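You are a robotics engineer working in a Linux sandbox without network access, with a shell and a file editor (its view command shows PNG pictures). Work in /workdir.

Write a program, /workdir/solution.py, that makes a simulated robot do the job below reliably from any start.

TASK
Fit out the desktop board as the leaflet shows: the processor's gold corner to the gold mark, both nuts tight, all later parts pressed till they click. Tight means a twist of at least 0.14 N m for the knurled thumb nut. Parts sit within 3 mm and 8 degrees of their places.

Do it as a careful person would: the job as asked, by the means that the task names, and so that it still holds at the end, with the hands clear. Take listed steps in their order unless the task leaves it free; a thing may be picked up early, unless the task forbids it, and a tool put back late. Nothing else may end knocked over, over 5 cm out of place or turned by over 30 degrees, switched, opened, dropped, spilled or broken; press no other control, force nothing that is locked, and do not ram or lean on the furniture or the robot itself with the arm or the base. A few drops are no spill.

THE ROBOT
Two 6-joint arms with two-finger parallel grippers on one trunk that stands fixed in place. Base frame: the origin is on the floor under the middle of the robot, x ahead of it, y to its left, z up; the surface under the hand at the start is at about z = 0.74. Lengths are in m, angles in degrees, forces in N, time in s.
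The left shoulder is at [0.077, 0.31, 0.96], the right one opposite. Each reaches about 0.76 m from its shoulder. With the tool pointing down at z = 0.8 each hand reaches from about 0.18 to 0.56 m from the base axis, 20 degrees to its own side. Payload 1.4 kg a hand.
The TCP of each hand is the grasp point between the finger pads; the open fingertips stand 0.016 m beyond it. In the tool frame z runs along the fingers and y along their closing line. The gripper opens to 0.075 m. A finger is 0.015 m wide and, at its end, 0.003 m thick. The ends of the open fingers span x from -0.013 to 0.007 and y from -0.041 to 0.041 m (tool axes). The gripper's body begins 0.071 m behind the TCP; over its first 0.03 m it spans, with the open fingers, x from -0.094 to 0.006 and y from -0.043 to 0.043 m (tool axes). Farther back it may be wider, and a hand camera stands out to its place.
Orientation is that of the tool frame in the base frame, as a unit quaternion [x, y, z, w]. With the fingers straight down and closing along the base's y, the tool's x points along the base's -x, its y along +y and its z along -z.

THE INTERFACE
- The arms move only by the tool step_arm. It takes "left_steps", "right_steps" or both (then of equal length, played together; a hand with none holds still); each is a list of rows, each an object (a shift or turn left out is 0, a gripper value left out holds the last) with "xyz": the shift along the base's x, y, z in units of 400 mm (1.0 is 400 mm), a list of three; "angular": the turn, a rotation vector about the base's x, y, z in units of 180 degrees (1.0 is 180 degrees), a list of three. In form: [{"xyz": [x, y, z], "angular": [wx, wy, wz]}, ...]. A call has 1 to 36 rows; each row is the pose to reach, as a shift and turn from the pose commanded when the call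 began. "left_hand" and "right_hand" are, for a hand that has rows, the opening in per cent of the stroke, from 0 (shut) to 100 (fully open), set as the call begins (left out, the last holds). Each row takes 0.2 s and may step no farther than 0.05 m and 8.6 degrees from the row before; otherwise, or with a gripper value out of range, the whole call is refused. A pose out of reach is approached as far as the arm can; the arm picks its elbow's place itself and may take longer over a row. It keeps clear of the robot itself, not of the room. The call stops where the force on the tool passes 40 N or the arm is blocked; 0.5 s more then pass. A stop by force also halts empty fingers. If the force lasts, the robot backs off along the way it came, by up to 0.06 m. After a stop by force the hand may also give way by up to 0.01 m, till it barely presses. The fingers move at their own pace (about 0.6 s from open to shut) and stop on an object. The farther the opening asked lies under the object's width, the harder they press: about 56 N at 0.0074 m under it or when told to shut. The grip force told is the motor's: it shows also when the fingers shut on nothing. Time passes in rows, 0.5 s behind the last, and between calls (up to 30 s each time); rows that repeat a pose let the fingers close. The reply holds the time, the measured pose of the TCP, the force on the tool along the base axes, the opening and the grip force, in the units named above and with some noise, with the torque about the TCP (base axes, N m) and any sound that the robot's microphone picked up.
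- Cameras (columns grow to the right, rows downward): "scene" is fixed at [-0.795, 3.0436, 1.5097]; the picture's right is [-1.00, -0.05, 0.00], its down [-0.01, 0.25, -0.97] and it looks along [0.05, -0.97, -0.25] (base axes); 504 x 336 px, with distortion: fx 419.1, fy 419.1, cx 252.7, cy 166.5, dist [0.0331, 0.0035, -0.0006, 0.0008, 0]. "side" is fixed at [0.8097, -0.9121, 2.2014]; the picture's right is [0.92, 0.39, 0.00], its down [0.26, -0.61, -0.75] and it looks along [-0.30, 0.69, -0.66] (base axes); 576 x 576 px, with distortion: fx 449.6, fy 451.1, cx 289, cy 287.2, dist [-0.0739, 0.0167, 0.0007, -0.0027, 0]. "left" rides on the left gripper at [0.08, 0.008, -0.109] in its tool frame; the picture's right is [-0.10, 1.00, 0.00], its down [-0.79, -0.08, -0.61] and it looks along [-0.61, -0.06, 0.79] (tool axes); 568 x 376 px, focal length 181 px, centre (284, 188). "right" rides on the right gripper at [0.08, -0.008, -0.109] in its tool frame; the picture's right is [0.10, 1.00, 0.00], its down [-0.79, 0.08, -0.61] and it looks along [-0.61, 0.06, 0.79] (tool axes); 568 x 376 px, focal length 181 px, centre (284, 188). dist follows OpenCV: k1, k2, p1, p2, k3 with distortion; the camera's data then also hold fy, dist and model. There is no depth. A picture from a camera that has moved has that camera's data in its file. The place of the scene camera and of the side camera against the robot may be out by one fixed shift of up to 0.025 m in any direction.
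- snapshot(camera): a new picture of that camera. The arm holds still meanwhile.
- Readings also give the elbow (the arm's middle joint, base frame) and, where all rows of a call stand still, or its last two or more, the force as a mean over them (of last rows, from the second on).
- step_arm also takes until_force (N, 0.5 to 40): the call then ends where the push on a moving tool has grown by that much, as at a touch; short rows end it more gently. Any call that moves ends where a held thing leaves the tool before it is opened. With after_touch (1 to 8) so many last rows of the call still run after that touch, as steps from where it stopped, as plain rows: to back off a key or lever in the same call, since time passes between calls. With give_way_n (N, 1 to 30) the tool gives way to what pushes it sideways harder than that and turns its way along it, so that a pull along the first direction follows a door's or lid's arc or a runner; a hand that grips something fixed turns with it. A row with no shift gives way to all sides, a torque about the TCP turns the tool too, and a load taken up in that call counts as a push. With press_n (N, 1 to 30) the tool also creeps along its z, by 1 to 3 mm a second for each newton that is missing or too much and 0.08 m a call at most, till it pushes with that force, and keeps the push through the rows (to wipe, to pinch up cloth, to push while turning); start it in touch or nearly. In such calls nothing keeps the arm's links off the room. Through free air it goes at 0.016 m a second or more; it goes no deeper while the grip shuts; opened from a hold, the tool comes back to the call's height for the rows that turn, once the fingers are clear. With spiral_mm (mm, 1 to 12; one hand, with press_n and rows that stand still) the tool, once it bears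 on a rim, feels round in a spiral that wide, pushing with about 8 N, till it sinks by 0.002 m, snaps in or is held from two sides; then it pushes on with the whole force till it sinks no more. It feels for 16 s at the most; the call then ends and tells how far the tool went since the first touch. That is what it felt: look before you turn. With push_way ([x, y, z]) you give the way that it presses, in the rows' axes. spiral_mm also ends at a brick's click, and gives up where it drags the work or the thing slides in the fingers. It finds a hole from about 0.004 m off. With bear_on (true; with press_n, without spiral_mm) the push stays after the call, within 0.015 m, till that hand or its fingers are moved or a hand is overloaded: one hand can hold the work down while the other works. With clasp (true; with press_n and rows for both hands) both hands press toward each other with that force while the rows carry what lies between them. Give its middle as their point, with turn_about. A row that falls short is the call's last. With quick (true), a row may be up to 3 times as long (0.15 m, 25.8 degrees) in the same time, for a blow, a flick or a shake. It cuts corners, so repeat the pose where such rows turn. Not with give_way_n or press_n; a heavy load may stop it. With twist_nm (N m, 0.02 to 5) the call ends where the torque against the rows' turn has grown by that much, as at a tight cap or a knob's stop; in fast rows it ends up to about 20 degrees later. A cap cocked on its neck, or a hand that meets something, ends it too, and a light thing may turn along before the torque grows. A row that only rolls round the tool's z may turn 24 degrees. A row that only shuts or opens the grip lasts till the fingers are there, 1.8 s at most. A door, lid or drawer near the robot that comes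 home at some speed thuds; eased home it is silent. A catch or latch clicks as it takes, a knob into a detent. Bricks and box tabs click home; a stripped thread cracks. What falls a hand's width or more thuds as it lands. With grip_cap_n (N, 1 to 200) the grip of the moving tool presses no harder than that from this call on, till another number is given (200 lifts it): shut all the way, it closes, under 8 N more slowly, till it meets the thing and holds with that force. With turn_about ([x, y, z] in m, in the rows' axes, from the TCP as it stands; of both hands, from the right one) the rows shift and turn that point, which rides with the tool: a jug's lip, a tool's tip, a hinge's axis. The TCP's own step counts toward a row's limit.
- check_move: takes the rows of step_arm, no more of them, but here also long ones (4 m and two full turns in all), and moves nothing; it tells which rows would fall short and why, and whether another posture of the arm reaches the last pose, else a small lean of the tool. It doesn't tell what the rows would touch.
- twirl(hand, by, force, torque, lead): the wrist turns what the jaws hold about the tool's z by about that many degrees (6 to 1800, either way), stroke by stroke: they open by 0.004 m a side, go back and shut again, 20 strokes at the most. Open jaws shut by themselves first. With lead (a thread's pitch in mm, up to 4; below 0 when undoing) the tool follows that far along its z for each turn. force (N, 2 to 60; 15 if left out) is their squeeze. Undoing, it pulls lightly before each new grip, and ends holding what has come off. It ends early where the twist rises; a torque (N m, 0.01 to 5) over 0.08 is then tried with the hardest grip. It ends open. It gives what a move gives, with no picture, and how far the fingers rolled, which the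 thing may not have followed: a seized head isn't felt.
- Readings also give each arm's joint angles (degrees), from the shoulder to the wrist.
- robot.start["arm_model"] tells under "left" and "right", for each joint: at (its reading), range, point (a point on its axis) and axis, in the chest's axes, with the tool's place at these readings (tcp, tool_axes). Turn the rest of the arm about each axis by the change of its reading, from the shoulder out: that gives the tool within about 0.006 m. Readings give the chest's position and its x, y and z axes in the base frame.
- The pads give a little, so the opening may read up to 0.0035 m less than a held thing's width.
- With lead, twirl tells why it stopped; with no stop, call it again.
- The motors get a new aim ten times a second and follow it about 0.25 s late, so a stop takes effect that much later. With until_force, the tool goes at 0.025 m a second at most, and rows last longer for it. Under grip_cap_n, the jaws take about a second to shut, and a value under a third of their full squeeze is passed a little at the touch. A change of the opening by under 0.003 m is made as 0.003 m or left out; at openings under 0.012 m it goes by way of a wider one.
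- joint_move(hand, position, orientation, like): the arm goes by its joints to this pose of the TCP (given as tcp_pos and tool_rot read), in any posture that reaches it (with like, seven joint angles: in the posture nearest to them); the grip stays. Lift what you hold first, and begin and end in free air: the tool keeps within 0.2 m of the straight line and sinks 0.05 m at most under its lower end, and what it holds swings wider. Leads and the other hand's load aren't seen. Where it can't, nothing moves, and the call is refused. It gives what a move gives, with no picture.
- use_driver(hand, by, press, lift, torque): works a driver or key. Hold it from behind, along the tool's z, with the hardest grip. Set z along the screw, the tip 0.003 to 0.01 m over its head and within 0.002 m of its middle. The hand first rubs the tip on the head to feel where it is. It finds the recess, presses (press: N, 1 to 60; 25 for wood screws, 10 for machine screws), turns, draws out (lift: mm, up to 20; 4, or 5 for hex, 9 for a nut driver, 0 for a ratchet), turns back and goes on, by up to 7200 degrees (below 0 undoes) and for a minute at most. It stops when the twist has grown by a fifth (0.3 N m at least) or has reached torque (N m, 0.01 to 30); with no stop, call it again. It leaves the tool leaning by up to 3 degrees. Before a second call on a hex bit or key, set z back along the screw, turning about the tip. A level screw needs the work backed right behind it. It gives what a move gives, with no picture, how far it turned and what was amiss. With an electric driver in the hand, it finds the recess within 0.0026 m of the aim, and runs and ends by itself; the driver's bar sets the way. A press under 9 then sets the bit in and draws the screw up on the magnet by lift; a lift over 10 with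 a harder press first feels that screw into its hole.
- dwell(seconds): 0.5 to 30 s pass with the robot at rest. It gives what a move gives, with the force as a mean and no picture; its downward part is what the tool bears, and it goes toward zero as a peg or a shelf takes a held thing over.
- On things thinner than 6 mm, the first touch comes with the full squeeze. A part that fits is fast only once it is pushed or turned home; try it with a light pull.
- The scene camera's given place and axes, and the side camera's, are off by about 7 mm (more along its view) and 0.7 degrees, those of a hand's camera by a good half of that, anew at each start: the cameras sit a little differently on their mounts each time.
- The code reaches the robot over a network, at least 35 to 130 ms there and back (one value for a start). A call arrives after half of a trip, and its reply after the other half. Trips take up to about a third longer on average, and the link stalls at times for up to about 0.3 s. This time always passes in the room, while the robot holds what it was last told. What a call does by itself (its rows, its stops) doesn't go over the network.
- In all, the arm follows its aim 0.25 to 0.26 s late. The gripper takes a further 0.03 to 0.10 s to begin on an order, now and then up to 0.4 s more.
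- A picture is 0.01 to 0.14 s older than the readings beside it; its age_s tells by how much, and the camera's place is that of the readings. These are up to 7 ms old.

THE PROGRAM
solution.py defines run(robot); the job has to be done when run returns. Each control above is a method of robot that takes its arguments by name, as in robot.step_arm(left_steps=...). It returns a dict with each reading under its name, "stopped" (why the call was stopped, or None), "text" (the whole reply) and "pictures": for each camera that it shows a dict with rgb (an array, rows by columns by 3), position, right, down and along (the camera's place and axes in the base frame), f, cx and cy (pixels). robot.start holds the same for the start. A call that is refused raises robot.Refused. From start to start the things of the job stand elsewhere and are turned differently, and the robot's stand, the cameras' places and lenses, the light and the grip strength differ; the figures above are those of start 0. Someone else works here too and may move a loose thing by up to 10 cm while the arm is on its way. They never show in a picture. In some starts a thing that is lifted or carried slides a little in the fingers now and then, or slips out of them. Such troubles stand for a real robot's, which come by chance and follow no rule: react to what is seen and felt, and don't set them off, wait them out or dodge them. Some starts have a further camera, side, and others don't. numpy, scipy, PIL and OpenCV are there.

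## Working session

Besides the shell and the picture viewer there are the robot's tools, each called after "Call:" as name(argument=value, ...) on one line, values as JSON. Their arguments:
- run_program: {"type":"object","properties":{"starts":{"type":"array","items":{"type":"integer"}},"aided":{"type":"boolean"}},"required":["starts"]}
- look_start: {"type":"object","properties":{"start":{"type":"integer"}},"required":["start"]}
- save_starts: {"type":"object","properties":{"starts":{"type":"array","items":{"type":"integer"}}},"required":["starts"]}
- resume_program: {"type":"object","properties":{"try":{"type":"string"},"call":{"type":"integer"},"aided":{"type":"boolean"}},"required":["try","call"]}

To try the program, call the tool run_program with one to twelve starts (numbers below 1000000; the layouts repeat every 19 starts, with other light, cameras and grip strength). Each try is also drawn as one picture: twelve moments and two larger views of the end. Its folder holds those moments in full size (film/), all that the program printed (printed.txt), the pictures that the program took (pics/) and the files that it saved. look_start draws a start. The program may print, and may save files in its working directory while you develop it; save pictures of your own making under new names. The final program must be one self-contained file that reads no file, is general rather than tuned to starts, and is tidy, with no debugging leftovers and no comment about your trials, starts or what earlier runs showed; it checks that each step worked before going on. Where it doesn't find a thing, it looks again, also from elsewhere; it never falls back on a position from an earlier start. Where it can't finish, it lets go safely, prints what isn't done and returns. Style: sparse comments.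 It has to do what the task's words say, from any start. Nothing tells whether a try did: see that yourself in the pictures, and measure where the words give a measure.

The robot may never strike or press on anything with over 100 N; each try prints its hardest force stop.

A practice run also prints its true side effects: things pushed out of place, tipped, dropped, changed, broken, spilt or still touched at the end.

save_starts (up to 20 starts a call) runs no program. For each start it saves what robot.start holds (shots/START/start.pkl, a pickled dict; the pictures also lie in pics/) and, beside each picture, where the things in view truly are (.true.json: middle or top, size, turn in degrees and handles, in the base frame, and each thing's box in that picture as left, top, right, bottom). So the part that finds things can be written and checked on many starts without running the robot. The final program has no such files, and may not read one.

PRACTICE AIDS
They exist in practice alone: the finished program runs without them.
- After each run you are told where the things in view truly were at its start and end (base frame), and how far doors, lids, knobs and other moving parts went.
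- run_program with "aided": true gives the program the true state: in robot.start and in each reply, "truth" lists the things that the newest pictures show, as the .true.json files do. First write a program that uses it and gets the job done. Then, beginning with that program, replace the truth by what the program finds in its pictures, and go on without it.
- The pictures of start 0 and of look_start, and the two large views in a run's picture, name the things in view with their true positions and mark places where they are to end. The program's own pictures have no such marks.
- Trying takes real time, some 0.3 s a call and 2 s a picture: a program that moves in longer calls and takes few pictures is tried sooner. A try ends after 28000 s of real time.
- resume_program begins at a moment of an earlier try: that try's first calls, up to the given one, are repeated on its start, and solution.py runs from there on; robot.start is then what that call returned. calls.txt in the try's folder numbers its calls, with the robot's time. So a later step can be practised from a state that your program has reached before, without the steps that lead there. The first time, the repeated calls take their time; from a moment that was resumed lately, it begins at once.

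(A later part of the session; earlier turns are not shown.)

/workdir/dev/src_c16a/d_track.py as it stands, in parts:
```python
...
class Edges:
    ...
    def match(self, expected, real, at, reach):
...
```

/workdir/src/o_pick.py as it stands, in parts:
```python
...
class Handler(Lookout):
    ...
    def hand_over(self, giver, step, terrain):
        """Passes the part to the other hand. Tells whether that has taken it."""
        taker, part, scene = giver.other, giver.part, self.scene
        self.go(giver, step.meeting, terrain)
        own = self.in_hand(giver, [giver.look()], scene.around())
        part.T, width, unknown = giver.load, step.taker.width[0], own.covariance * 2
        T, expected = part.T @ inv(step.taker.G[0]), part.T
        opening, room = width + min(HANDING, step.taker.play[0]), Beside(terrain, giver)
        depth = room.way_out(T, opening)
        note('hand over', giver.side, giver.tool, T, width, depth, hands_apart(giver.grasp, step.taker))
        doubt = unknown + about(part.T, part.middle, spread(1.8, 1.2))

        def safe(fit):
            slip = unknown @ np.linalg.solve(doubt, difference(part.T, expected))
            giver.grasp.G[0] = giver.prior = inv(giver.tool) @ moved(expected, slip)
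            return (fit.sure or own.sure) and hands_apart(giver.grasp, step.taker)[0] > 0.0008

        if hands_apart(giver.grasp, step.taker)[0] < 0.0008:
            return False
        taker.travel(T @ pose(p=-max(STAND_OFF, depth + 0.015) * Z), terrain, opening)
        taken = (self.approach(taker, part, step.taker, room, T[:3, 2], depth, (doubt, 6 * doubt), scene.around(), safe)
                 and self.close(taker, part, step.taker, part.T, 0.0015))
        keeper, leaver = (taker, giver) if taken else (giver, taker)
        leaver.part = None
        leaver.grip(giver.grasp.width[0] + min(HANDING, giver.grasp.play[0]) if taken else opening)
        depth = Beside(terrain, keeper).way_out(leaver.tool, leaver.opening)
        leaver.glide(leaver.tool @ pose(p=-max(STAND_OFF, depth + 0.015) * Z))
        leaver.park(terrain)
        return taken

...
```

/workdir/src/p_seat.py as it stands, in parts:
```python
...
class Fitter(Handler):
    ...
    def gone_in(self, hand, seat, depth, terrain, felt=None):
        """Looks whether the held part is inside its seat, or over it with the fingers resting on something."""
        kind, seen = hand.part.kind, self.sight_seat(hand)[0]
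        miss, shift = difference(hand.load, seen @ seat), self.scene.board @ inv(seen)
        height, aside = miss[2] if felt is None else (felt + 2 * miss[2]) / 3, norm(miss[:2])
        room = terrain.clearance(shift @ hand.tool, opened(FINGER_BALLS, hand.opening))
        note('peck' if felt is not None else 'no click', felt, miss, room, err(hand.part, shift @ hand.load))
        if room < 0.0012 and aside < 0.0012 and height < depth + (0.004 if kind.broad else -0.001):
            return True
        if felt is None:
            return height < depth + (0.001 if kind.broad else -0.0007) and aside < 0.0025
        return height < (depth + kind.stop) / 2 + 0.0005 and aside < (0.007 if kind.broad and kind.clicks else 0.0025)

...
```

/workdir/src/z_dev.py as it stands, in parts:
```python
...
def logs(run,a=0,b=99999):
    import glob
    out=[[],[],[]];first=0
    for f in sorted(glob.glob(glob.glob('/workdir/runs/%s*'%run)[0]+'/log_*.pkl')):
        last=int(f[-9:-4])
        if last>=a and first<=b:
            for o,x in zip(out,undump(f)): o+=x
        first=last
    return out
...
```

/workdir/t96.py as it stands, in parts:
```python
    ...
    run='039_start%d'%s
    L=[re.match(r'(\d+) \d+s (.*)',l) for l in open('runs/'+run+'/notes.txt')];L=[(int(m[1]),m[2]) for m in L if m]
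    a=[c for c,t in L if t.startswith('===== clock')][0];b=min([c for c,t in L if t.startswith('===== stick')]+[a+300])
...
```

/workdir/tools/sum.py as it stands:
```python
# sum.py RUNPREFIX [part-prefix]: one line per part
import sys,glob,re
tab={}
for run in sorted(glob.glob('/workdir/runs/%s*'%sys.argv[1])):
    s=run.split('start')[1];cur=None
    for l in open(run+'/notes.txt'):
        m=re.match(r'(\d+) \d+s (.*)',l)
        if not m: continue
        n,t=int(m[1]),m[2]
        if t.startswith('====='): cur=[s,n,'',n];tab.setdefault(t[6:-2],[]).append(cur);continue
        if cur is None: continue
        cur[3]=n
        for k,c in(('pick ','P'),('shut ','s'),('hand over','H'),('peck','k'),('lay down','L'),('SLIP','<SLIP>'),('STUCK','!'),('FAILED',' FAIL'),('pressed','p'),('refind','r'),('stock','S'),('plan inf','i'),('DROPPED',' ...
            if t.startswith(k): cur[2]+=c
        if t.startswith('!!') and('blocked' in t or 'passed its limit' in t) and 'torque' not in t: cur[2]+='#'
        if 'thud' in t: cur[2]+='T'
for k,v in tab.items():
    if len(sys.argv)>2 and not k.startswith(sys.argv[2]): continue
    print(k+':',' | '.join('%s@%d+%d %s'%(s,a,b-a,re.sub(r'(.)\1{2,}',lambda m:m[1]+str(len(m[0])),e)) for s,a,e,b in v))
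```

Call:
run_program(starts=[57,58,59,60,64,65,66,67,69,70,71,73], aided=true)

```text
start 57: the program ran to its end; ended at 1411 s after 694 calls; force stops 2, the hardest at 40 N; side effects: none; picture: runs/041_start57/film.png
truly, at the start (base frame, m): desktop processor middle [0.407, -0.19, 0.756], turned -89.0 degrees; socket frame middle [0.417, -0.317, 0.757], turned -89.0 degrees; finned cooler middle [0.392, -0.056, 0.757], turned -97.0 degrees; knurled thumb nut middle [0.735, -0.017, 0.752], turned -45.0 degrees; knurled thumb nut middle [0.62, -0.183, 0.752], turned -167.0 degrees; cooler fan middle [0.595, -0.271, 0.747], turned 56.0 degrees; red memory stick middle [0.435, 0.401, 0.763], turned -91.0 degrees; red memory stick middle [0.435, 0.355, 0.763], turned -91.0 degrees; stick drive middle [0.488, -0.204, 0.755], turned -89.0 degrees; drive heat sink middle [0.493, -0.314, 0.758], turned -89.0 degrees; long heat sink middle [0.702, -0.185, 0.747], turned 73.0 degrees; long heat sink middle [0.376, 0.062, 0.747], turned 50.0 degrees; square heat sink middle [0.712, 0.308, 0.747], turned 173.0 degrees; twin fan video card middle [0.647, 0.318, 0.781], turned -91.0 degrees; fast network card middle [0.44, 0.233, 0.75], turned -141.0 degrees; wireless module middle [0.422, 0.147, 0.747], turned 1.0 degrees
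truly, at the end (base frame, m): desktop processor middle [0.514, 0.01, 0.76], turned -90.0 degrees; socket frame middle [0.417, -0.317, 0.757], turned -89.0 degrees; finned cooler middle [0.392, -0.056, 0.757], turned -97.0 degrees; knurled thumb nut middle [0.735, -0.017, 0.752], turned -45.0 degrees; knurled thumb nut middle [0.62, -0.183, 0.752], turned -167.0 degrees; cooler fan middle [0.595, -0.271, 0.747], turned 56.0 degrees; red memory stick middle [0.436, 0.4, 0.763], turned -91.0 degrees; red memory stick middle [0.435, 0.354, 0.763], turned -91.0 degrees; stick drive middle [0.576, 0.005, 0.758], turned -90.0 degrees; drive heat sink middle [0.576, 0.005, 0.766], turned 90.0 degrees; long heat sink middle [0.562, 0.336, 0.757], turned -89.0 degrees; long heat sink middle [0.436, -0.216, 0.757], turned -87.0 degrees; square heat sink middle [0.624, 0.063, 0.764], turned -90.0 degrees; clock cell middle [0.58, 0.076, 0.765], turned 89.0 degrees; twin fan video card middle [0.647, 0.318, 0.781], turned -91.0 degrees; fast network card middle [0.44, 0.233, 0.75], turned -141.0 degrees
proc:44 SQUA:130 LONG:130 LONG:130 cloc:65 stic:53 driv:60

start 58: the program ran to its end; ended at 967 s after 499 calls; force stops 0; side effects: none; picture: runs/041_start58/film.png
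truly, at the start (base frame, m): desktop processor middle [0.404, -0.282, 0.756], turned -93.0 degrees; socket frame middle [0.404, -0.409, 0.757], turned -93.0 degrees; finned cooler middle [0.572, -0.335, 0.757], turned -87.0 degrees; knurled thumb nut middle [0.698, -0.263, 0.752], turned -160.0 degrees; knurled thumb nut middle [0.363, -0.155, 0.752], turned -63.0 degrees; cooler fan middle [0.742, -0.361, 0.747], turned 123.0 degrees; red memory stick middle [0.428, 0.293, 0.763], turned -93.0 degrees; red memory stick middle [0.425, 0.248, 0.763], turned -93.0 degrees; stick drive middle [0.483, -0.302, 0.755], turned -93.0 degrees; drive heat sink middle [0.48, -0.412, 0.758], turned -93.0 degrees; long heat sink middle [0.585, -0.241, 0.747], turned 30.0 degrees; long heat sink middle [0.362, -0.002, 0.747], turned -30.0 degrees; square heat sink middle [0.573, 0.325, 0.75], turned 84.0 degrees; twin fan video card middle [0.635, 0.201, 0.781], turned -93.0 degrees; fast network card middle [0.443, 0.335, 0.747], turned -175.0 degrees; wireless module middle [0.353, -0.077, 0.744], turned -29.0 degrees
truly, at the end (base frame, m): desktop processor middle [0.514, -0.09, 0.76], turned -90.0 degrees; socket frame middle [0.404, -0.409, 0.757], turned -93.0 degrees; finned cooler middle [0.572, -0.335, 0.757], turned -87.0 degrees; knurled thumb nut middle [0.698, -0.263, 0.752], turned -160.0 degrees; knurled thumb nut middle [0.363, -0.155, 0.752], turned -63.0 degrees; cooler fan middle [0.742, -0.361, 0.747], turned 123.0 degrees; red memory stick middle [0.428, 0.293, 0.763], turned -93.0 degrees; red memory stick middle [0.425, 0.247, 0.763], turned -93.0 degrees; stick drive middle [0.576, -0.095, 0.758], turned -90.0 degrees; drive heat sink middle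 [0.576, -0.095, 0.766], turned 90.0 degrees; long heat sink middle [0.453, -0.057, 0.768], turned -89.0 degrees; long heat sink middle [0.453, -0.123, 0.768], turned 90.0 degrees; square heat sink middle [0.536, 0.317, 0.752], turned 90.0 degrees; clock cell middle [0.58, -0.025, 0.765], turned -91.0 degrees; twin fan video card middle [0.636, 0.201, 0.781], turned -93.0 degrees; fast network card middle [0.443, 0.335, 0.747], turned -175.0 degrees
proc:30 SQUA:130 long:49 long:69 cloc:44 stic:74 driv:36

start 59: the program ran to its end; ended at 1464 s after 691 calls; force stops 0; side effects: none; picture: runs/041_start59/film.png
truly, at the start (base frame, m): desktop processor middle [0.405, -0.244, 0.756], turned -87.0 degrees; socket frame middle [0.419, -0.37, 0.757], turned -87.0 degrees; finned cooler middle [0.639, -0.194, 0.757], turned 88.0 degrees; knurled thumb nut middle [0.666, 0.084, 0.752], turned 16.0 degrees; knurled thumb nut middle [0.603, -0.347, 0.752], turned 35.0 degrees; cooler fan middle [0.778, -0.393, 0.747], turned -141.0 degrees; red memory stick middle [0.397, 0.346, 0.763], turned -89.0 degrees; red memory stick middle [0.398, 0.3, 0.763], turned -89.0 degrees; stick drive middle [0.486, -0.256, 0.755], turned -87.0 degrees; drive heat sink middle [0.495, -0.365, 0.758], turned -87.0 degrees; long heat sink middle [0.637, -0.406, 0.747], turned 20.0 degrees; long heat sink middle [0.282, 0.268, 0.747], turned 92.0 degrees; square heat sink middle [0.609, 0.147, 0.75], turned -164.0 degrees; twin fan video card middle [0.611, 0.271, 0.781], turned -89.0 degrees; fast network card middle [0.47, 0.263, 0.753], turned -13.0 degrees; wireless module middle [0.321, 0.066, 0.744], turned -88.0 degrees
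truly, at the end (base frame, m): 
Trouble with the long heat sink: the long heat sink cannot be made out in the fingers
Trouble with the clock cell: the clock cell could not be picked up
proc:36 squa:69 LONG:130 LONG:130 CLOC:130 stic:43 driv:80

start 60: the program ran to its end; ended at 1236 s after 607 calls; force stops 0; side effects: none; picture: runs/041_start60/film.png
truly, at the start (base frame, m): desktop processor middle [0.337, -0.31, 0.756], turned -89.0 degrees; socket frame middle [0.346, -0.437, 0.757], turned -89.0 degrees; finned cooler middle [0.541, -0.313, 0.757], turned -93.0 degrees; knurled thumb nut middle [0.713, -0.474, 0.752], turned -158.0 degrees; knurled thumb nut middle [0.613, -0.233, 0.752], turned 138.0 degrees; cooler fan middle [0.683, -0.307, 0.747], turned -86.0 degrees; red memory stick middle [0.386, 0.301, 0.763], turned -91.0 degrees; red memory stick middle [0.385, 0.255, 0.763], turned -91.0 degrees; stick drive middle [0.417, -0.325, 0.755], turned -89.0 degrees; drive heat sink middle [0.422, -0.435, 0.758], turned -89.0 degrees; long heat sink middle [0.519, -0.443, 0.747], turned 168.0 degrees; long heat sink middle [0.336, -0.034, 0.747], turned 72.0 degrees; square heat sink middle [0.651, 0.3, 0.747], turned 95.0 degrees; twin fan video card middle [0.597, 0.219, 0.781], turned -91.0 degrees; fast network card middle [0.326, 0.056, 0.745], turned -162.0 degrees; wireless module middle [0.462, 0.12, 0.749], turned -34.0 degrees
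truly, at the end (base frame, m): desktop processor middle [0.464, -0.09, 0.76], turned -90.0 degrees; socket frame middle [0.346, -0.437, 0.757], turned -89.0 degrees; finned cooler middle [0.541, -0.313, 0.757], turned -93.0 degrees; knurled thumb nut middle [0.613, -0.233, 0.752], turned 138.0 degrees; cooler fan middle [0.683, -0.307, 0.747], turned -86.0 degrees; red memory stick middle [0.386, 0.301, 0.763], turned -91.0 degrees; red memory stick middle [0.385, 0.255, 0.763], turned -91.0 degrees; stick drive middle [0.526, -0.095, 0.758], turned -90.0 degrees; drive heat sink middle [0.526, -0.095, 0.766], turned -90.0 degrees; long heat sink middle [0.403, -0.057, 0.768], turned -90.0 degrees; long heat sink middle [0.456, -0.242, 0.752], turned -93.0 degrees; square heat sink middle [0.574, -0.037, 0.763], turned 90.0 degrees; twin fan video card middle [0.555, 0.221, 0.757], turned -92.0 degrees; fast network card middle [0.326, 0.056, 0.745], turned -162.0 degrees; wireless module middle [0.462, 0.12, 0.749], turned -33.0 degrees; security module middle [0.296, 0.108, 0.746], turned 150.0 degrees
Trouble with the clock cell: the clock cell could not be picked up
proc:31 squa:81 long:76 LONG:130 CLOC:130 stic:54 driv:38

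start 64: the program ran to its end; ended at 1423 s after 684 calls; force stops 0; side effects: none; picture: runs/041_start64/film.png
truly, at the start (base frame, m): desktop processor middle [0.346, -0.358, 0.756], turned -92.0 degrees; socket frame middle [0.349, -0.485, 0.757], turned -92.0 degrees; finned cooler middle [0.516, -0.372, 0.757], turned -85.0 degrees; knurled thumb nut middle [0.292, -0.268, 0.752], turned 49.0 degrees; knurled thumb nut middle [0.558, -0.483, 0.752], turned -72.0 degrees; cooler fan middle [0.721, -0.412, 0.747], turned 39.0 degrees; red memory stick middle [0.383, 0.248, 0.763], turned -88.0 degrees; red memory stick middle [0.385, 0.202, 0.763], turned -88.0 degrees; stick drive middle [0.426, -0.377, 0.755], turned -92.0 degrees; drive heat sink middle [0.424, -0.487, 0.758], turned -92.0 degrees; long heat sink middle [0.591, -0.363, 0.747], turned 108.0 degrees; long heat sink middle [0.33, -0.019, 0.747], turned 40.0 degrees; square heat sink middle [0.518, 0.276, 0.752], turned 29.0 degrees; twin fan video card middle [0.598, 0.175, 0.781], turned -88.0 degrees; fast network card middle [0.448, 0.165, 0.75], turned 8.0 degrees; wireless module middle [0.32, -0.132, 0.744], turned 144.0 degrees
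truly, at the end (base frame, m): desktop processor middle [0.464, -0.14, 0.76], turned -90.0 degrees; socket frame middle [0.349, -0.485, 0.757], turned -92.0 degrees; finned cooler middle [0.516, -0.372, 0.757], turned -85.0 degrees; knurled thumb nut middle [0.292, -0.268, 0.752], turned 49.0 degrees; knurled thumb nut middle [0.558, -0.483, 0.752], turned -72.0 degrees; cooler fan middle [0.721, -0.412, 0.747], turned 39.0 degrees; red memory stick middle [0.365, 0.183, 0.745], turned 117.0 degrees; red memory stick middle [0.377, 0.104, 0.76], turned 100.0 degrees; stick drive middle [0.526, -0.145, 0.758], turned -90.0 degrees; drive heat sink middle [0.524, -0.141, 0.769], turned 90.0 degrees; long heat sink middle [0.47, 0.155, 0.759], turned -82.0 degrees; long heat sink middle [0.359, -0.266, 0.752], turned -91.0 degrees; square heat sink middle [0.574, -0.087, 0.763], turned 90.0 degrees; clock cell middle [0.508, 0.196, 0.75], turned -90.0 degrees; twin fan video card middle [0.648, 0.118, 0.76], turned -70.0 degrees; fast network card middle [0.448, 0.054, 0.766], turned 17.0 degrees
Trouble with the long heat sink: the long heat sink cannot be made out in the fingers
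Trouble with the clock cell: the clock cell cannot be made out in the fingers
Trouble with the clock cell: the clock cell could not be picked up
proc:34 squa:34 LONG:130 LONG:130 CLOC:130 stic:41 DRIV:130

start 65: the program ran to its end; ended at 833 s after 458 calls; force stops 0; side effects: none; picture: runs/041_start65/film.png
truly, at the start (base frame, m): desktop processor middle [0.324, -0.253, 0.756], turned -84.0 degrees; socket frame middle [0.345, -0.379, 0.757], turned -84.0 degrees; finned cooler middle [0.536, -0.275, 0.757], turned -92.0 degrees; cooler fan middle [0.623, -0.277, 0.747], turned 28.0 degrees; red memory stick middle [0.388, 0.341, 0.763], turned -90.0 degrees; red memory stick middle [0.388, 0.295, 0.763], turned -90.0 degrees; stick drive middle [0.406, -0.26, 0.755], turned -84.0 degrees; drive heat sink middle [0.42, -0.37, 0.758], turned -84.0 degrees; long heat sink middle [0.566, -0.425, 0.747], turned 40.0 degrees; long heat sink middle [0.326, 0.063, 0.747], turned -1.0 degrees; square heat sink middle [0.556, 0.361, 0.752], turned 0.0 degrees; twin fan video card middle [0.6, 0.262, 0.781], turned -90.0 degrees; fast network card middle [0.4, 0.151, 0.748], turned 60.0 degrees; wireless module middle [0.421, 0.391, 0.744], turned -159.0 degrees; start key module middle [0.352, -0.172, 0.747], turned -34.0 degrees; board buzzer middle [0.308, -0.024, 0.746], turned -121.0 degrees
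truly, at the end (base frame, m): desktop processor middle [0.464, -0.04, 0.76], turned -90.0 degrees; socket frame middle [0.345, -0.379, 0.757], turned -84.0 degrees; finned cooler middle [0.536, -0.275, 0.757], turned -92.0 degrees; knurled thumb nut middle [0.686, -0.193, 0.752], turned 50.0 degrees; knurled thumb nut middle [0.69, -0.238, 0.752], turned -10.0 degrees; cooler fan middle [0.623, -0.277, 0.747], turned 28.0 degrees; red memory stick middle [0.388, 0.341, 0.763], turned -90.0 degrees; red memory stick middle [0.388, 0.295, 0.763], turned -90.0 degrees; stick drive middle [0.526, -0.045, 0.758], turned -90.0 degrees; drive heat sink middle [0.526, -0.045, 0.766], turned 90.0 degrees; long heat sink middle [0.403, -0.073, 0.768], turned 90.0 degrees; long heat sink middle [0.403, -0.007, 0.768], turned 90.0 degrees; square heat sink middle [0.574, 0.013, 0.763], turned 0.0 degrees; clock cell middle [0.53, 0.025, 0.765], turned -90.0 degrees; twin fan video card middle [0.6, 0.261, 0.781], turned -90.0 degrees; fast network card middle [0.4, 0.151, 0.748], turned 60.0 degrees
proc:41 squa:41 long:86 long:85 cloc:64 stic:50 driv:48

start 66: the program ran to its end; ended at 1002 s after 453 calls; force stops 1, the hardest at 40 N; side effects: none; picture: runs/041_start66/film.png
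truly, at the start (base frame, m): desktop processor middle [0.345, -0.293, 0.756], turned -90.0 degrees; socket frame middle [0.352, -0.42, 0.757], turned -90.0 degrees; finned cooler middle [0.556, -0.312, 0.757], turned -99.0 degrees; knurled thumb nut middle [0.647, -0.42, 0.752], turned -10.0 degrees; knurled thumb nut middle [0.31, -0.12, 0.752], turned -12.0 degrees; cooler fan middle [0.787, -0.34, 0.747], turned 28.0 degrees; red memory stick middle [0.406, 0.287, 0.763], turned -90.0 degrees; red memory stick middle [0.406, 0.241, 0.763], turned -90.0 degrees; stick drive middle [0.425, -0.309, 0.755], turned -90.0 degrees; drive heat sink middle [0.428, -0.419, 0.758], turned -90.0 degrees; long heat sink middle [0.683, -0.311, 0.747], turned 107.0 degrees; long heat sink middle [0.631, 0.1, 0.751], turned 41.0 degrees; square heat sink middle [0.559, 0.171, 0.752], turned -173.0 degrees; twin fan video card middle [0.619, 0.21, 0.781], turned -90.0 degrees; fast network card middle [0.429, 0.11, 0.749], turned 124.0 degrees; wireless module middle [0.357, -0.021, 0.744], turned 34.0 degrees
truly, at the end (base frame, m): desktop processor middle [0.464, -0.09, 0.76], turned -90.0 degrees; socket frame middle [0.352, -0.42, 0.757], turned -90.0 degrees; finned cooler middle [0.556, -0.312, 0.757], turned -99.0 degrees; knurled thumb nut middle [0.647, -0.42, 0.752], turned -10.0 degrees; knurled thumb nut middle [0.31, -0.12, 0.752], turned -12.0 degrees; cooler fan middle [0.787, -0.34, 0.747], turned 28.0 degrees; red memory stick middle [0.406, 0.288, 0.763], turned -90.0 degrees; red memory stick middle [0.406, 0.242, 0.763], turned -90.0 degrees; stick drive middle [0.526, -0.095, 0.758], turned -90.0 degrees; drive heat sink middle [0.526, -0.095,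 0.766], turned -90.0 degrees; long heat sink middle [0.403, -0.057, 0.768], turned 90.0 degrees; long heat sink middle [0.647, 0.084, 0.747], turned 50.0 degrees; square heat sink middle [0.574, -0.037, 0.763], turned -90.0 degrees; clock cell middle [0.53, -0.025, 0.765], turned -90.0 degrees; twin fan video card middle [0.619, 0.209, 0.781], turned -90.0 degrees; fast network card middle [0.428, 0.11, 0.749], turned 123.0 degrees
Trouble with the long heat sink: the long heat sink could not be picked up
Trouble with the long heat sink: the left arm finds no free way
Trouble with the long heat sink: the left arm finds no free way
proc:31 squa:32 long:66 LONG:104 cloc:91 stic:40 driv:31

start 67: the program ran to its end; ended at 1064 s after 553 calls; force stops 1, the hardest at 40 N; side effects: none; picture: runs/041_start67/film.png
truly, at the start (base frame, m): desktop processor middle [0.326, -0.299, 0.756], turned -85.0 degrees; socket frame middle [0.343, -0.425, 0.757], turned -85.0 degrees; finned cooler middle [0.52, -0.364, 0.757], turned -90.0 degrees; knurled thumb nut middle [0.298, -0.117, 0.752], turned 42.0 degrees; knurled thumb nut middle [0.786, -0.314, 0.752], turned -78.0 degrees; cooler fan middle [0.619, -0.386, 0.747], turned 134.0 degrees; red memory stick middle [0.388, 0.291, 0.763], turned -90.0 degrees; red memory stick middle [0.388, 0.245, 0.763], turned -90.0 degrees; stick drive middle [0.407, -0.308, 0.755], turned -85.0 degrees; drive heat sink middle [0.419, -0.418, 0.758], turned -85.0 degrees; long heat sink middle [0.561, -0.483, 0.747], turned 77.0 degrees; long heat sink middle [0.349, -0.073, 0.747], turned -71.0 degrees; square heat sink middle [0.686, 0.27, 0.747], turned 61.0 degrees; twin fan video card middle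 [0.601, 0.211, 0.781], turned -90.0 degrees; fast network card middle [0.625, 0.092, 0.745], turned -152.0 degrees; wireless module middle [0.317, -0.005, 0.744], turned 101.0 degrees
truly, at the end (base frame, m): desktop processor middle [0.485, -0.261, 0.743], turned -90.0 degrees; socket frame middle [0.343, -0.425, 0.757], turned -85.0 degrees; finned cooler middle [0.52, -0.364, 0.757], turned -90.0 degrees; knurled thumb nut middle [0.298, -0.117, 0.752], turned 42.0 degrees; knurled thumb nut middle [0.786, -0.314, 0.752], turned -78.0 degrees; cooler fan middle [0.619, -0.386, 0.747], turned 134.0 degrees; red memory stick middle [0.388, 0.291, 0.763], turned -90.0 degrees; red memory stick middle [0.388, 0.245, 0.763], turned -90.0 degrees; stick drive middle [0.526, -0.095, 0.758], turned -90.0 degrees; drive heat sink middle [0.526, -0.095, 0.766], turned -90.0 degrees; long heat sink middle [0.403, -0.123, 0.768], turned 90.0 degrees; long heat sink middle [0.403, -0.057, 0.768], turned -90.0 degrees; square heat sink middle [0.574, -0.037, 0.763], turned 0.0 degrees; clock cell middle [0.53, -0.024, 0.765], turned -88.0 degrees; twin fan video card middle [0.601, 0.211, 0.781], turned -90.0 degrees; fast network card middle [0.625, 0.092, 0.745], turned -152.0 degrees
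PROC:130 squa:70 long:53 long:44 cloc:69 stic:46 driv:79

start 69: the program ran to its end; ended at 919 s after 460 calls; force stops 0; side effects: none; picture: runs/041_start69/film.png
truly, at the start (base frame, m): desktop processor middle [0.345, -0.243, 0.756], turned -90.0 degrees; socket frame middle [0.352, -0.37, 0.757], turned -90.0 degrees; finned cooler middle [0.553, -0.256, 0.757], turned 89.0 degrees; knurled thumb nut middle [0.651, 0.094, 0.752], turned -99.0 degrees; knurled thumb nut middle [0.342, -0.125, 0.752], turned 31.0 degrees; cooler fan middle [0.534, -0.41, 0.747], turned -166.0 degrees; red memory stick middle [0.388, 0.341, 0.763], turned -90.0 degrees; red memory stick middle [0.388, 0.295, 0.763], turned -90.0 degrees; stick drive middle [0.425, -0.259, 0.755], turned -90.0 degrees; drive heat sink middle [0.428, -0.369, 0.758], turned -90.0 degrees; long heat sink middle [0.633, -0.248, 0.747], turned 44.0 degrees; long heat sink middle [0.286, 0.083, 0.747], turned -85.0 degrees; square heat sink middle [0.501, 0.342, 0.752], turned 41.0 degrees; clock cell middle [0.542, 0.179, 0.755], turned -90.0 degrees; twin fan video card middle [0.6, 0.262, 0.781], turned -90.0 degrees; fast network card middle [0.439, 0.132, 0.751], turned 107.0 degrees
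truly, at the end (base frame, m): desktop processor middle [0.464, -0.04, 0.76], turned -90.0 degrees; socket frame middle [0.352, -0.37, 0.757], turned -90.0 degrees; finned cooler middle [0.553, -0.256, 0.757], turned 89.0 degrees; knurled thumb nut middle [0.651, 0.094, 0.752], turned -99.0 degrees; knurled thumb nut middle [0.342, -0.125, 0.752], turned 31.0 degrees; cooler fan middle [0.534, -0.41, 0.747], turned -166.0 degrees; red memory stick middle [0.388, 0.341, 0.763], turned -90.0 degrees; red memory stick middle [0.388, 0.295, 0.763], turned -90.0 degrees; stick drive middle [0.526, -0.045, 0.758], turned -90.0 degrees; drive heat sink middle [0.526, -0.045, 0.766], turned 90.0 degrees; long heat sink middle [0.403, -0.073, 0.768], turned 91.0 degrees; long heat sink middle [0.403, -0.007, 0.768], turned -90.0 degrees; square heat sink middle [0.574, 0.013, 0.763], turned 0.0 degrees; twin fan video card middle [0.601, 0.262, 0.781], turned -90.0 degrees; fast network card middle [0.44, 0.132, 0.751], turned 107.0 degrees; wireless module middle [0.698, 0.249, 0.744], turned 90.0 degrees
proc:30 squa:71 long:60 long:47 CLOC:130 stic:48 driv:25

start 70: the program ran to its end; ended at 1498 s after 640 calls; force stops 0; side effects: none; picture: runs/041_start70/film.png
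truly, at the start (base frame, m): desktop processor middle [0.371, -0.316, 0.756], turned -89.0 degrees; socket frame middle [0.38, -0.443, 0.757], turned -89.0 degrees; finned cooler middle [0.56, -0.34, 0.757], turned -68.0 degrees; knurled thumb nut middle [0.4, -0.154, 0.752], turned -123.0 degrees; knurled thumb nut middle [0.693, -0.289, 0.752], turned 83.0 degrees; cooler fan middle [0.719, -0.366, 0.747], turned 2.0 degrees; red memory stick middle [0.438, 0.291, 0.763], turned -90.0 degrees; red memory stick middle [0.438, 0.245, 0.763], turned -90.0 degrees; stick drive middle [0.451, -0.331, 0.755], turned -89.0 degrees; drive heat sink middle [0.456, -0.44, 0.758], turned -89.0 degrees; long heat sink middle [0.666, -0.479, 0.747], turned 81.0 degrees; long heat sink middle [0.601, 0.085, 0.747], turned 4.0 degrees; square heat sink middle [0.561, 0.327, 0.751], turned 11.0 degrees; clock cell middle [0.592, 0.129, 0.755], turned -90.0 degrees; twin fan video card middle [0.65, 0.212, 0.781], turned -90.0 degrees; fast network card middle [0.437, 0.082, 0.747], turned 178.0 degrees
truly, at the end (base frame, m): desktop processor middle [0.514, -0.09, 0.76], turned -90.0 degrees; socket frame middle [0.38, -0.442, 0.757], turned -89.0 degrees; finned cooler middle [0.56, -0.34, 0.757], turned -68.0 degrees; knurled thumb nut middle [0.4, -0.154, 0.752], turned -123.0 degrees; knurled thumb nut middle [0.693, -0.289, 0.752], turned 83.0 degrees; cooler fan middle [0.719, -0.366, 0.747], turned 2.0 degrees; red memory stick middle [0.439, 0.291, 0.763], turned -90.0 degrees; red memory stick middle [0.439, 0.245, 0.763], turned -90.0 degrees; stick drive middle [0.576, -0.095, 0.758], turned -90.0 degrees; drive heat sink middle [0.576, -0.095, 0.766], turned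 -90.0 degrees; long heat sink middle [0.666, -0.479, 0.747], turned 81.0 degrees; long heat sink middle [0.453, -0.123, 0.768], turned -90.0 degrees; square heat sink middle [0.39, -0.211, 0.747], turned -18.0 degrees; twin fan video card middle [0.705, 0.214, 0.754], turned -90.0 degrees; fast network card middle [0.447, 0.101, 0.749], turned -169.0 degrees; wireless module middle [0.533, 0.07, 0.747], turned -136.0 degrees
Trouble with the long heat sink: the long heat sink cannot be made out in the fingers
Trouble with the long heat sink: the long heat sink cannot be made out in the fingers
Trouble with the clock cell: the clock cell could not be picked up
proc:33 SQUA:130 LONG:130 long:55 CLOC:130 stic:46 driv:45

start 71: the program ran to its end; ended at 1016 s after 454 calls; force stops 0; side effects: none; picture: runs/041_start71/film.png
truly, at the start (base frame, m): desktop processor middle [0.348, -0.312, 0.756], turned -92.0 degrees; socket frame middle [0.352, -0.439, 0.757], turned -92.0 degrees; finned cooler middle [0.52, -0.351, 0.757], turned -91.0 degrees; knurled thumb nut middle [0.647, -0.234, 0.752], turned 174.0 degrees; knurled thumb nut middle [0.653, -0.169, 0.752], turned -148.0 degrees; cooler fan middle [0.621, -0.468, 0.747], turned 29.0 degrees; red memory stick middle [0.41, 0.3, 0.763], turned -89.0 degrees; red memory stick middle [0.411, 0.254, 0.763], turned -89.0 degrees; stick drive middle [0.428, -0.33, 0.755], turned -92.0 degrees; drive heat sink middle [0.428, -0.44, 0.758], turned -92.0 degrees; long heat sink middle [0.769, -0.34, 0.747], turned 132.0 degrees; long heat sink middle [0.52, 0.338, 0.75], turned 45.0 degrees; square heat sink middle [0.649, 0.072, 0.75], turned 29.0 degrees; clock cell middle [0.566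, 0.14, 0.755], turned -89.0 degrees; twin fan video card middle [0.623, 0.223, 0.781], turned -89.0 degrees; fast network card middle [0.398, 0.12, 0.751], turned -163.0 degrees
truly, at the end (base frame, m): desktop processor middle [0.464, -0.09, 0.76], turned -90.0 degrees; socket frame middle [0.352, -0.439, 0.757], turned -92.0 degrees; finned cooler middle [0.52, -0.351, 0.757], turned -91.0 degrees; knurled thumb nut middle [0.647, -0.234, 0.752], turned 174.0 degrees; knurled thumb nut middle [0.653, -0.169, 0.752], turned -148.0 degrees; cooler fan middle [0.621, -0.468, 0.747], turned 29.0 degrees; red memory stick middle [0.41, 0.301, 0.763], turned -89.0 degrees; red memory stick middle [0.411, 0.255, 0.763], turned -89.0 degrees; stick drive middle [0.526, -0.095, 0.758], turned -90.0 degrees; drive heat sink middle [0.526, -0.095, 0.766], turned -90.0 degrees; long heat sink middle [0.769, -0.34, 0.747], turned 132.0 degrees; long heat sink middle [0.542, 0.193, 0.757], turned 90.0 degrees; square heat sink middle [0.574, -0.037, 0.763], turned 90.0 degrees; clock cell middle [0.53, -0.024, 0.765], turned -89.0 degrees; twin fan video card middle [0.623, 0.224, 0.781], turned -90.0 degrees; fast network card middle [0.398, 0.119, 0.751], turned -163.0 degrees
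Trouble with the long heat sink: the long heat sink cannot be made out in the fingers
Trouble with the long heat sink: the long heat sink lies out of reach
Trouble with the long heat sink: the long heat sink lies out of reach
Trouble with the long heat sink: the long heat sink lies out of reach
proc:35 squa:51 LONG:130 LONG:63 cloc:32 stic:41 driv:29

start 73: the program ran to its end; ended at 1090 s after 559 calls; force stops 0; side effects: none; picture: runs/041_start73/film.png
truly, at the start (base frame, m): desktop processor middle [0.366, -0.218, 0.756], turned -89.0 degrees; socket frame middle [0.374, -0.345, 0.757], turned -89.0 degrees; finned cooler middle [0.638, -0.205, 0.757], turned -114.0 degrees; knurled thumb nut middle [0.461, -0.12, 0.752], turned 130.0 degrees; knurled thumb nut middle [0.705, -0.079, 0.752], turned -44.0 degrees; cooler fan middle [0.723, -0.344, 0.747], turned -117.0 degrees; red memory stick middle [0.419, 0.378, 0.763], turned -86.0 degrees; red memory stick middle [0.422, 0.332, 0.763], turned -86.0 degrees; stick drive middle [0.446, -0.233, 0.755], turned -89.0 degrees; drive heat sink middle [0.45, -0.343, 0.758], turned -89.0 degrees; long heat sink middle [0.534, -0.304, 0.747], turned 1.0 degrees; long heat sink middle [0.406, 0.274, 0.752], turned 87.0 degrees; square heat sink middle [0.574, 0.389, 0.752], turned 36.0 degrees; twin fan video card middle [0.636, 0.312, 0.781], turned -86.0 degrees; fast network card middle [0.364, 0.163, 0.747], turned 97.0 degrees; wireless module middle [0.441, 0.227, 0.751], turned -19.0 degrees
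truly, at the end (base frame, m): desktop processor middle [0.514, 0.01, 0.76], turned -90.0 degrees; socket frame middle [0.374, -0.345, 0.757], turned -89.0 degrees; finned cooler middle [0.638, -0.205, 0.757], turned -114.0 degrees; knurled thumb nut middle [0.461, -0.12, 0.752], turned 130.0 degrees; knurled thumb nut middle [0.705, -0.079, 0.752], turned -44.0 degrees; cooler fan middle [0.723, -0.344, 0.747], turned -117.0 degrees; red memory stick middle [0.419, 0.378, 0.763], turned -86.0 degrees; red memory stick middle [0.422, 0.332, 0.763], turned -86.0 degrees; stick drive middle [0.576, 0.005, 0.758], turned -90.0 degrees; drive heat sink middle [0.576, 0.005, 0.766], turned 90.0 degrees; long heat sink middle [0.453, 0.043, 0.768], turned -90.0 degrees; long heat sink middle [0.453, -0.023, 0.767], turned 90.0 degrees; square heat sink middle [0.624, 0.063, 0.763], turned 0.0 degrees; clock cell middle [0.58, 0.076, 0.765], turned -89.0 degrees; twin fan video card middle [0.636, 0.312, 0.781], turned -87.0 degrees; fast network card middle [0.365, 0.163, 0.747], turned 96.0 degrees
Trouble with the long heat sink: the left arm finds no free way
proc:31 squa:27 long:97 LONG:130 cloc:43 STIC:130 driv:35
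```

```bash
cd /workdir; sort -k3 -n /tmp/free.log | grep Mem | tail -1; grep -v Mem /tmp/free.log | sort -n | tail -1; python3 tools/sum.py 041 | sed 's/ FAIL/ F/g'
```

```text
Mem:            3984        3763         117          13         346         221
processor: 57@65+44 Psk | 58@59+30 Psk | 59@59+36 Psk | 60@58+31 Psk | 64@39+34 Psk | 65@41+41 Psk | 66@56+31 Psk | 67@54+136 Psk9# FL | 69@41+30 Psk | 70@63+33 Psk | 71@65+35 Psk | 73@64+31 Psk
square heat sink: 57@109+130 PsHsHs#k##nk#n# F | 58@89+136 Psk##nk#3n FL | 59@95+69 Psk#np | 60@89+81 PPsHsHsk# | 64@73+34 Psk | 65@82+41 Psk#n | 66@87+32 Psk | 67@190+70 PsHsHsk | 69@71+71 Psk#np | 70@96+136 PsHskkHskHsk F<DROP> | 71@100+51 P3sk | 73@95+27 Psk
long heat sink: 57@239+136 PsHHsk5 FL | 57@375+139 PsHsHsHsk##nk3 F#L | 58@225+49 PsHHsk | 58@274+69 PsHsk | 59@164+136 PsHsk6 FL | 59@300+136 PsHs!LPPsHsk FL | 60@170+76 PsHsknp | 60@246+137 PsHsk7 FL | 64@107+136 PsHsk7 FL | 64@243+139 PsHskkHsHs!LPs F#L | 65@123+86 Pskknk | 65@209+85 PsHskk#np | 66@119+66 PPsHsk | 66@185+104 PiPsP3!r8!! F | 67@260+53 PsHskk | 67@313+44 PsHsk | 69@142+60 PsHsk | 69@202+47 PsHsk | 70@232+130 PsHs!LPs!Lr4S F | 70@362+55 Psk3 | 71@151+136 PsHs!LPsHsk4 FL | 71@287+63 i!iriri!i! F | 73@122+97 PrPsHHskk | 73@219+130 PsHs!LPsHsk3n## F
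clock cell: 57@514+65 P4sk | 58@343+44 Psk | 59@436+130 drPiPPiPP!riPiPiP F | 60@383+130 dPdrPrPrrPsPs!rPP F | 64@382+130 dPs!LP4sPs!r4Pr F | 65@294+64 PPskk | 66@289+91 dP5sk# | 67@357+69 PPskk | 69@249+136 Psk6# FLT | 70@417+130 drPsPsr5PPsPs!rriP F | 71@350+32 Ps | 73@349+43 Ps
stick drive: 57@579+53 Pskkp | 58@387+74 Psk4p | 59@566+43 Pskp | 60@513+54 Psp | 64@512+41 Pskp | 65@358+50 Psk#p | 66@380+40 Pskp | 67@426+46 Pskp | 69@385+48 Pskp | 70@547+46 Pskp | 71@382+41 Pskp | 73@392+130 Psk5#3p## F
drive heat sink: 57@632+62 Psk#n | 58@461+38 Psk | 59@609+82 Psknk | 60@567+40 Psk | 64@553+131 PskHHsHsknr F | 65@408+50 Psk | 66@420+33 Psk | 67@472+81 Pskk | 69@433+27 Ps | 70@593+47 Psk | 71@423+31 Psk | 73@522+37 Psk
```

```bash
cd /workdir && cat > tools/ev.py <<'E'
# ev.py RUN from to [keys] : compact events
import sys,glob,re
run=glob.glob('/workdir/runs/%s*'%sys.argv[1])[0];a,b=int(sys.argv[2]),int(sys.argv[3]);keys=tuple(sys.argv[4].split(',')) if len(sys.argv)>4 else ('examine','pick','again','shut','hand over','peck','no click','sits','pressed','STUCK','!!','SLIP','lay','in hand')
def c(t):
    t=re.sub(r' +',' ',t).replace('[ ','[').replace(' ]',']').replace('. ',' ').replace('.]',']').replace('mm','').replace('-0 ','0 ').replace('-0]','0]')
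    t=re.sub(r'(?<![\d])0\.(\d)',r'.\1',t)
    return t
last=None;ih=[]
for l in open(run+'/notes.txt'):
    m=re.match(r'(\d+) \d+s (.*)',l)
    if not m or not a<=int(m[1])<=b or not m[2].startswith(keys): continue
    t=c(m[2])
    if t==last: continue
    last=t
    if t.startswith('in hand'):
        if ih and not '!' in t: continue
        ih=[1];t='ih'+t[7:]
    elif not t.startswith(('peck','no click')): ih=[]
    if t.startswith('hand over'): t='HO '+t.split()[2]+' w,d,gap '+' '.join(t.split()[-3:])
    if t.startswith('examine'): t='ex '+t[t.index('('):].replace('at[','[')
    if t.startswith('again'): t=re.sub(r' \[[^]]*\]$','',t)
    print(m[1],t[:110])
E
python3 tools/ev.py 041_start59 164 300;echo; python3 tools/ev.py 041_start64 107 243 | head -22
```

```text
164 pressed left at[566 16 788] z[.44 -.25 -.86] y[.49 .87 0] True
167 ex ((.55 .84 .88) (.56 .67 .72) (.51 .27 .67) (.48 .39 .80)) [632 -398 746] z[.35 -.94 .01] y[-.93 -.35 -.09] 
167 pick long heat sink right at[630 -411 759] z[.47 .17 -.87] y[-.35 .94 -.01] 24.0 40.0 15.9
170 again .79/.88/1.0! [3.5 3.3 .5 -1.7 3.7 -.3] E(3 0 0 t89/90)
173 again .86/.90/1.0! [4 1.9 .6 -1.2 4.7 -.2] E(3 -1 0 t90/90)
176 again .81/.89/1.0! [4.3 1.3 .2 -1.8 4.2 -.9] E(3 -2 0 t89/90)
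178 shut 23.1 [24] 57
180 ih .85/.77/1.0 [-.7 .2 0 0 .7 -.1]
182 HO right w,d,gap 56.0 24.0 [8.8]
184 again .50/.82/.9 [-3.7 -4.4 -3.6 -.9 .1 1.4] E(0 -2 0 t13/12)
186 shut 55.3 [56] 57
190 ih .29/.61/1.0 [-.2 .1 -.6 .3 -2.4 0]
208 peck 1.9 [-.8 .3 2 -.8 1.2 -.1] 3.7 E(-1 0 2 t1/3)
223 peck 4.0 [1.1 -.5 4.7 -.2 -.7 .1] 4.3 E(-1 -1 3 t1/2)
244 peck 3.6 [1.8 -1 4.3 .2 -1.1 -.1] 4.2 E(-1 0 2 t1/1)
259 peck 4.0 [1 1.2 4.6 0 -2 .4] 5.0 E(-1 0 3 t2/1)
271 peck 4.1 [1.8 -1.7 4.4 -.5 0 -.1] 4.2 E(-1 0 2 t1/2)
285 peck 1.6 [-.9 0 2.5 -.4 -.7 .3] 3.5 E(-2 0 2 t1/1)
298 lay down at[437 163 746] z[0 0 1] y[0 1 0] at[435 164 747] z[.01 0 1] y[0 1 0]

110 ex ((.59 .68 .87) (.57 .66 .69) (.44 .42 .84) (.49 .66 .64)) [327 -12 748] z[.63 -.78 .02] y[-.78 -.63 -.04] E
110 pick long heat sink left at[331 -23 759] z[.18 .12 -.98] y[-.63 .78 -.02] 24.0 40.0 16.3
113 again .68/.86/1.0! [-1.7 4.9 -3.4 -2.5 4.5 1.3] E(3 3 -3 t90/90)
116 again .80/.85/1.0! [-3 4 -.5 -.2 .6 .7] E(1 2 0 t89/90)
119 again .80/.80/1.0! [-2.3 4.3 -.9 .5 1.2 .9] E(2 2 0 t90/90)
121 shut 23.1 [24] 55
123 ih .77/.78/.9! [1.9 .3 -1.6 .7 .3 -1]
125 HO left w,d,gap 56.0 26.0 [8.4]
127 again .67/.75/.9! [-3.6 4.4 -.8 2.2 -.1 -.1] E(0 1 -1 t22/21)
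129 shut 55.3 [56] 55
133 ih .27/.52/1.0 [0 -.5 .5 -1 -1.7 -.4]
155 peck 2.0 [.1 .1 2.3 .9 -.2 .6] 4.4 E(-2 0 2 t1/2)
166 peck 1.9 [.3 0 2.3 .6 -.7 1.3] 5.0 E(-1 0 2 t1/2)
180 peck 4.6 [1.9 1.4 4.4 .4 -.2 .1] 5.2 E(-1 0 2 t0/2)
190 peck 1.7 [.1 -.2 2.3 .6 -.1 .7] 4.8 E(-2 0 1 t1/2)
201 peck 2.1 [-.3 -.1 2.6 .7 -.1 .3] 5.0 E(-2 0 2 t1/2)
214 peck 4.3 [2 1.9 4.6 .1 -.3 .2] 7.0 E(-1 0 2 t0/2)
230 peck 2.4 [-.1 .1 2.5 1.5 -2.6 1.2] 4.6 E(-1 0 2 t3/1)
241 lay down at[362 -264 740] z[0 0 1] y[0 1 0] at[360 -266 743] z[.01 0 1] y[0 1 0]
```

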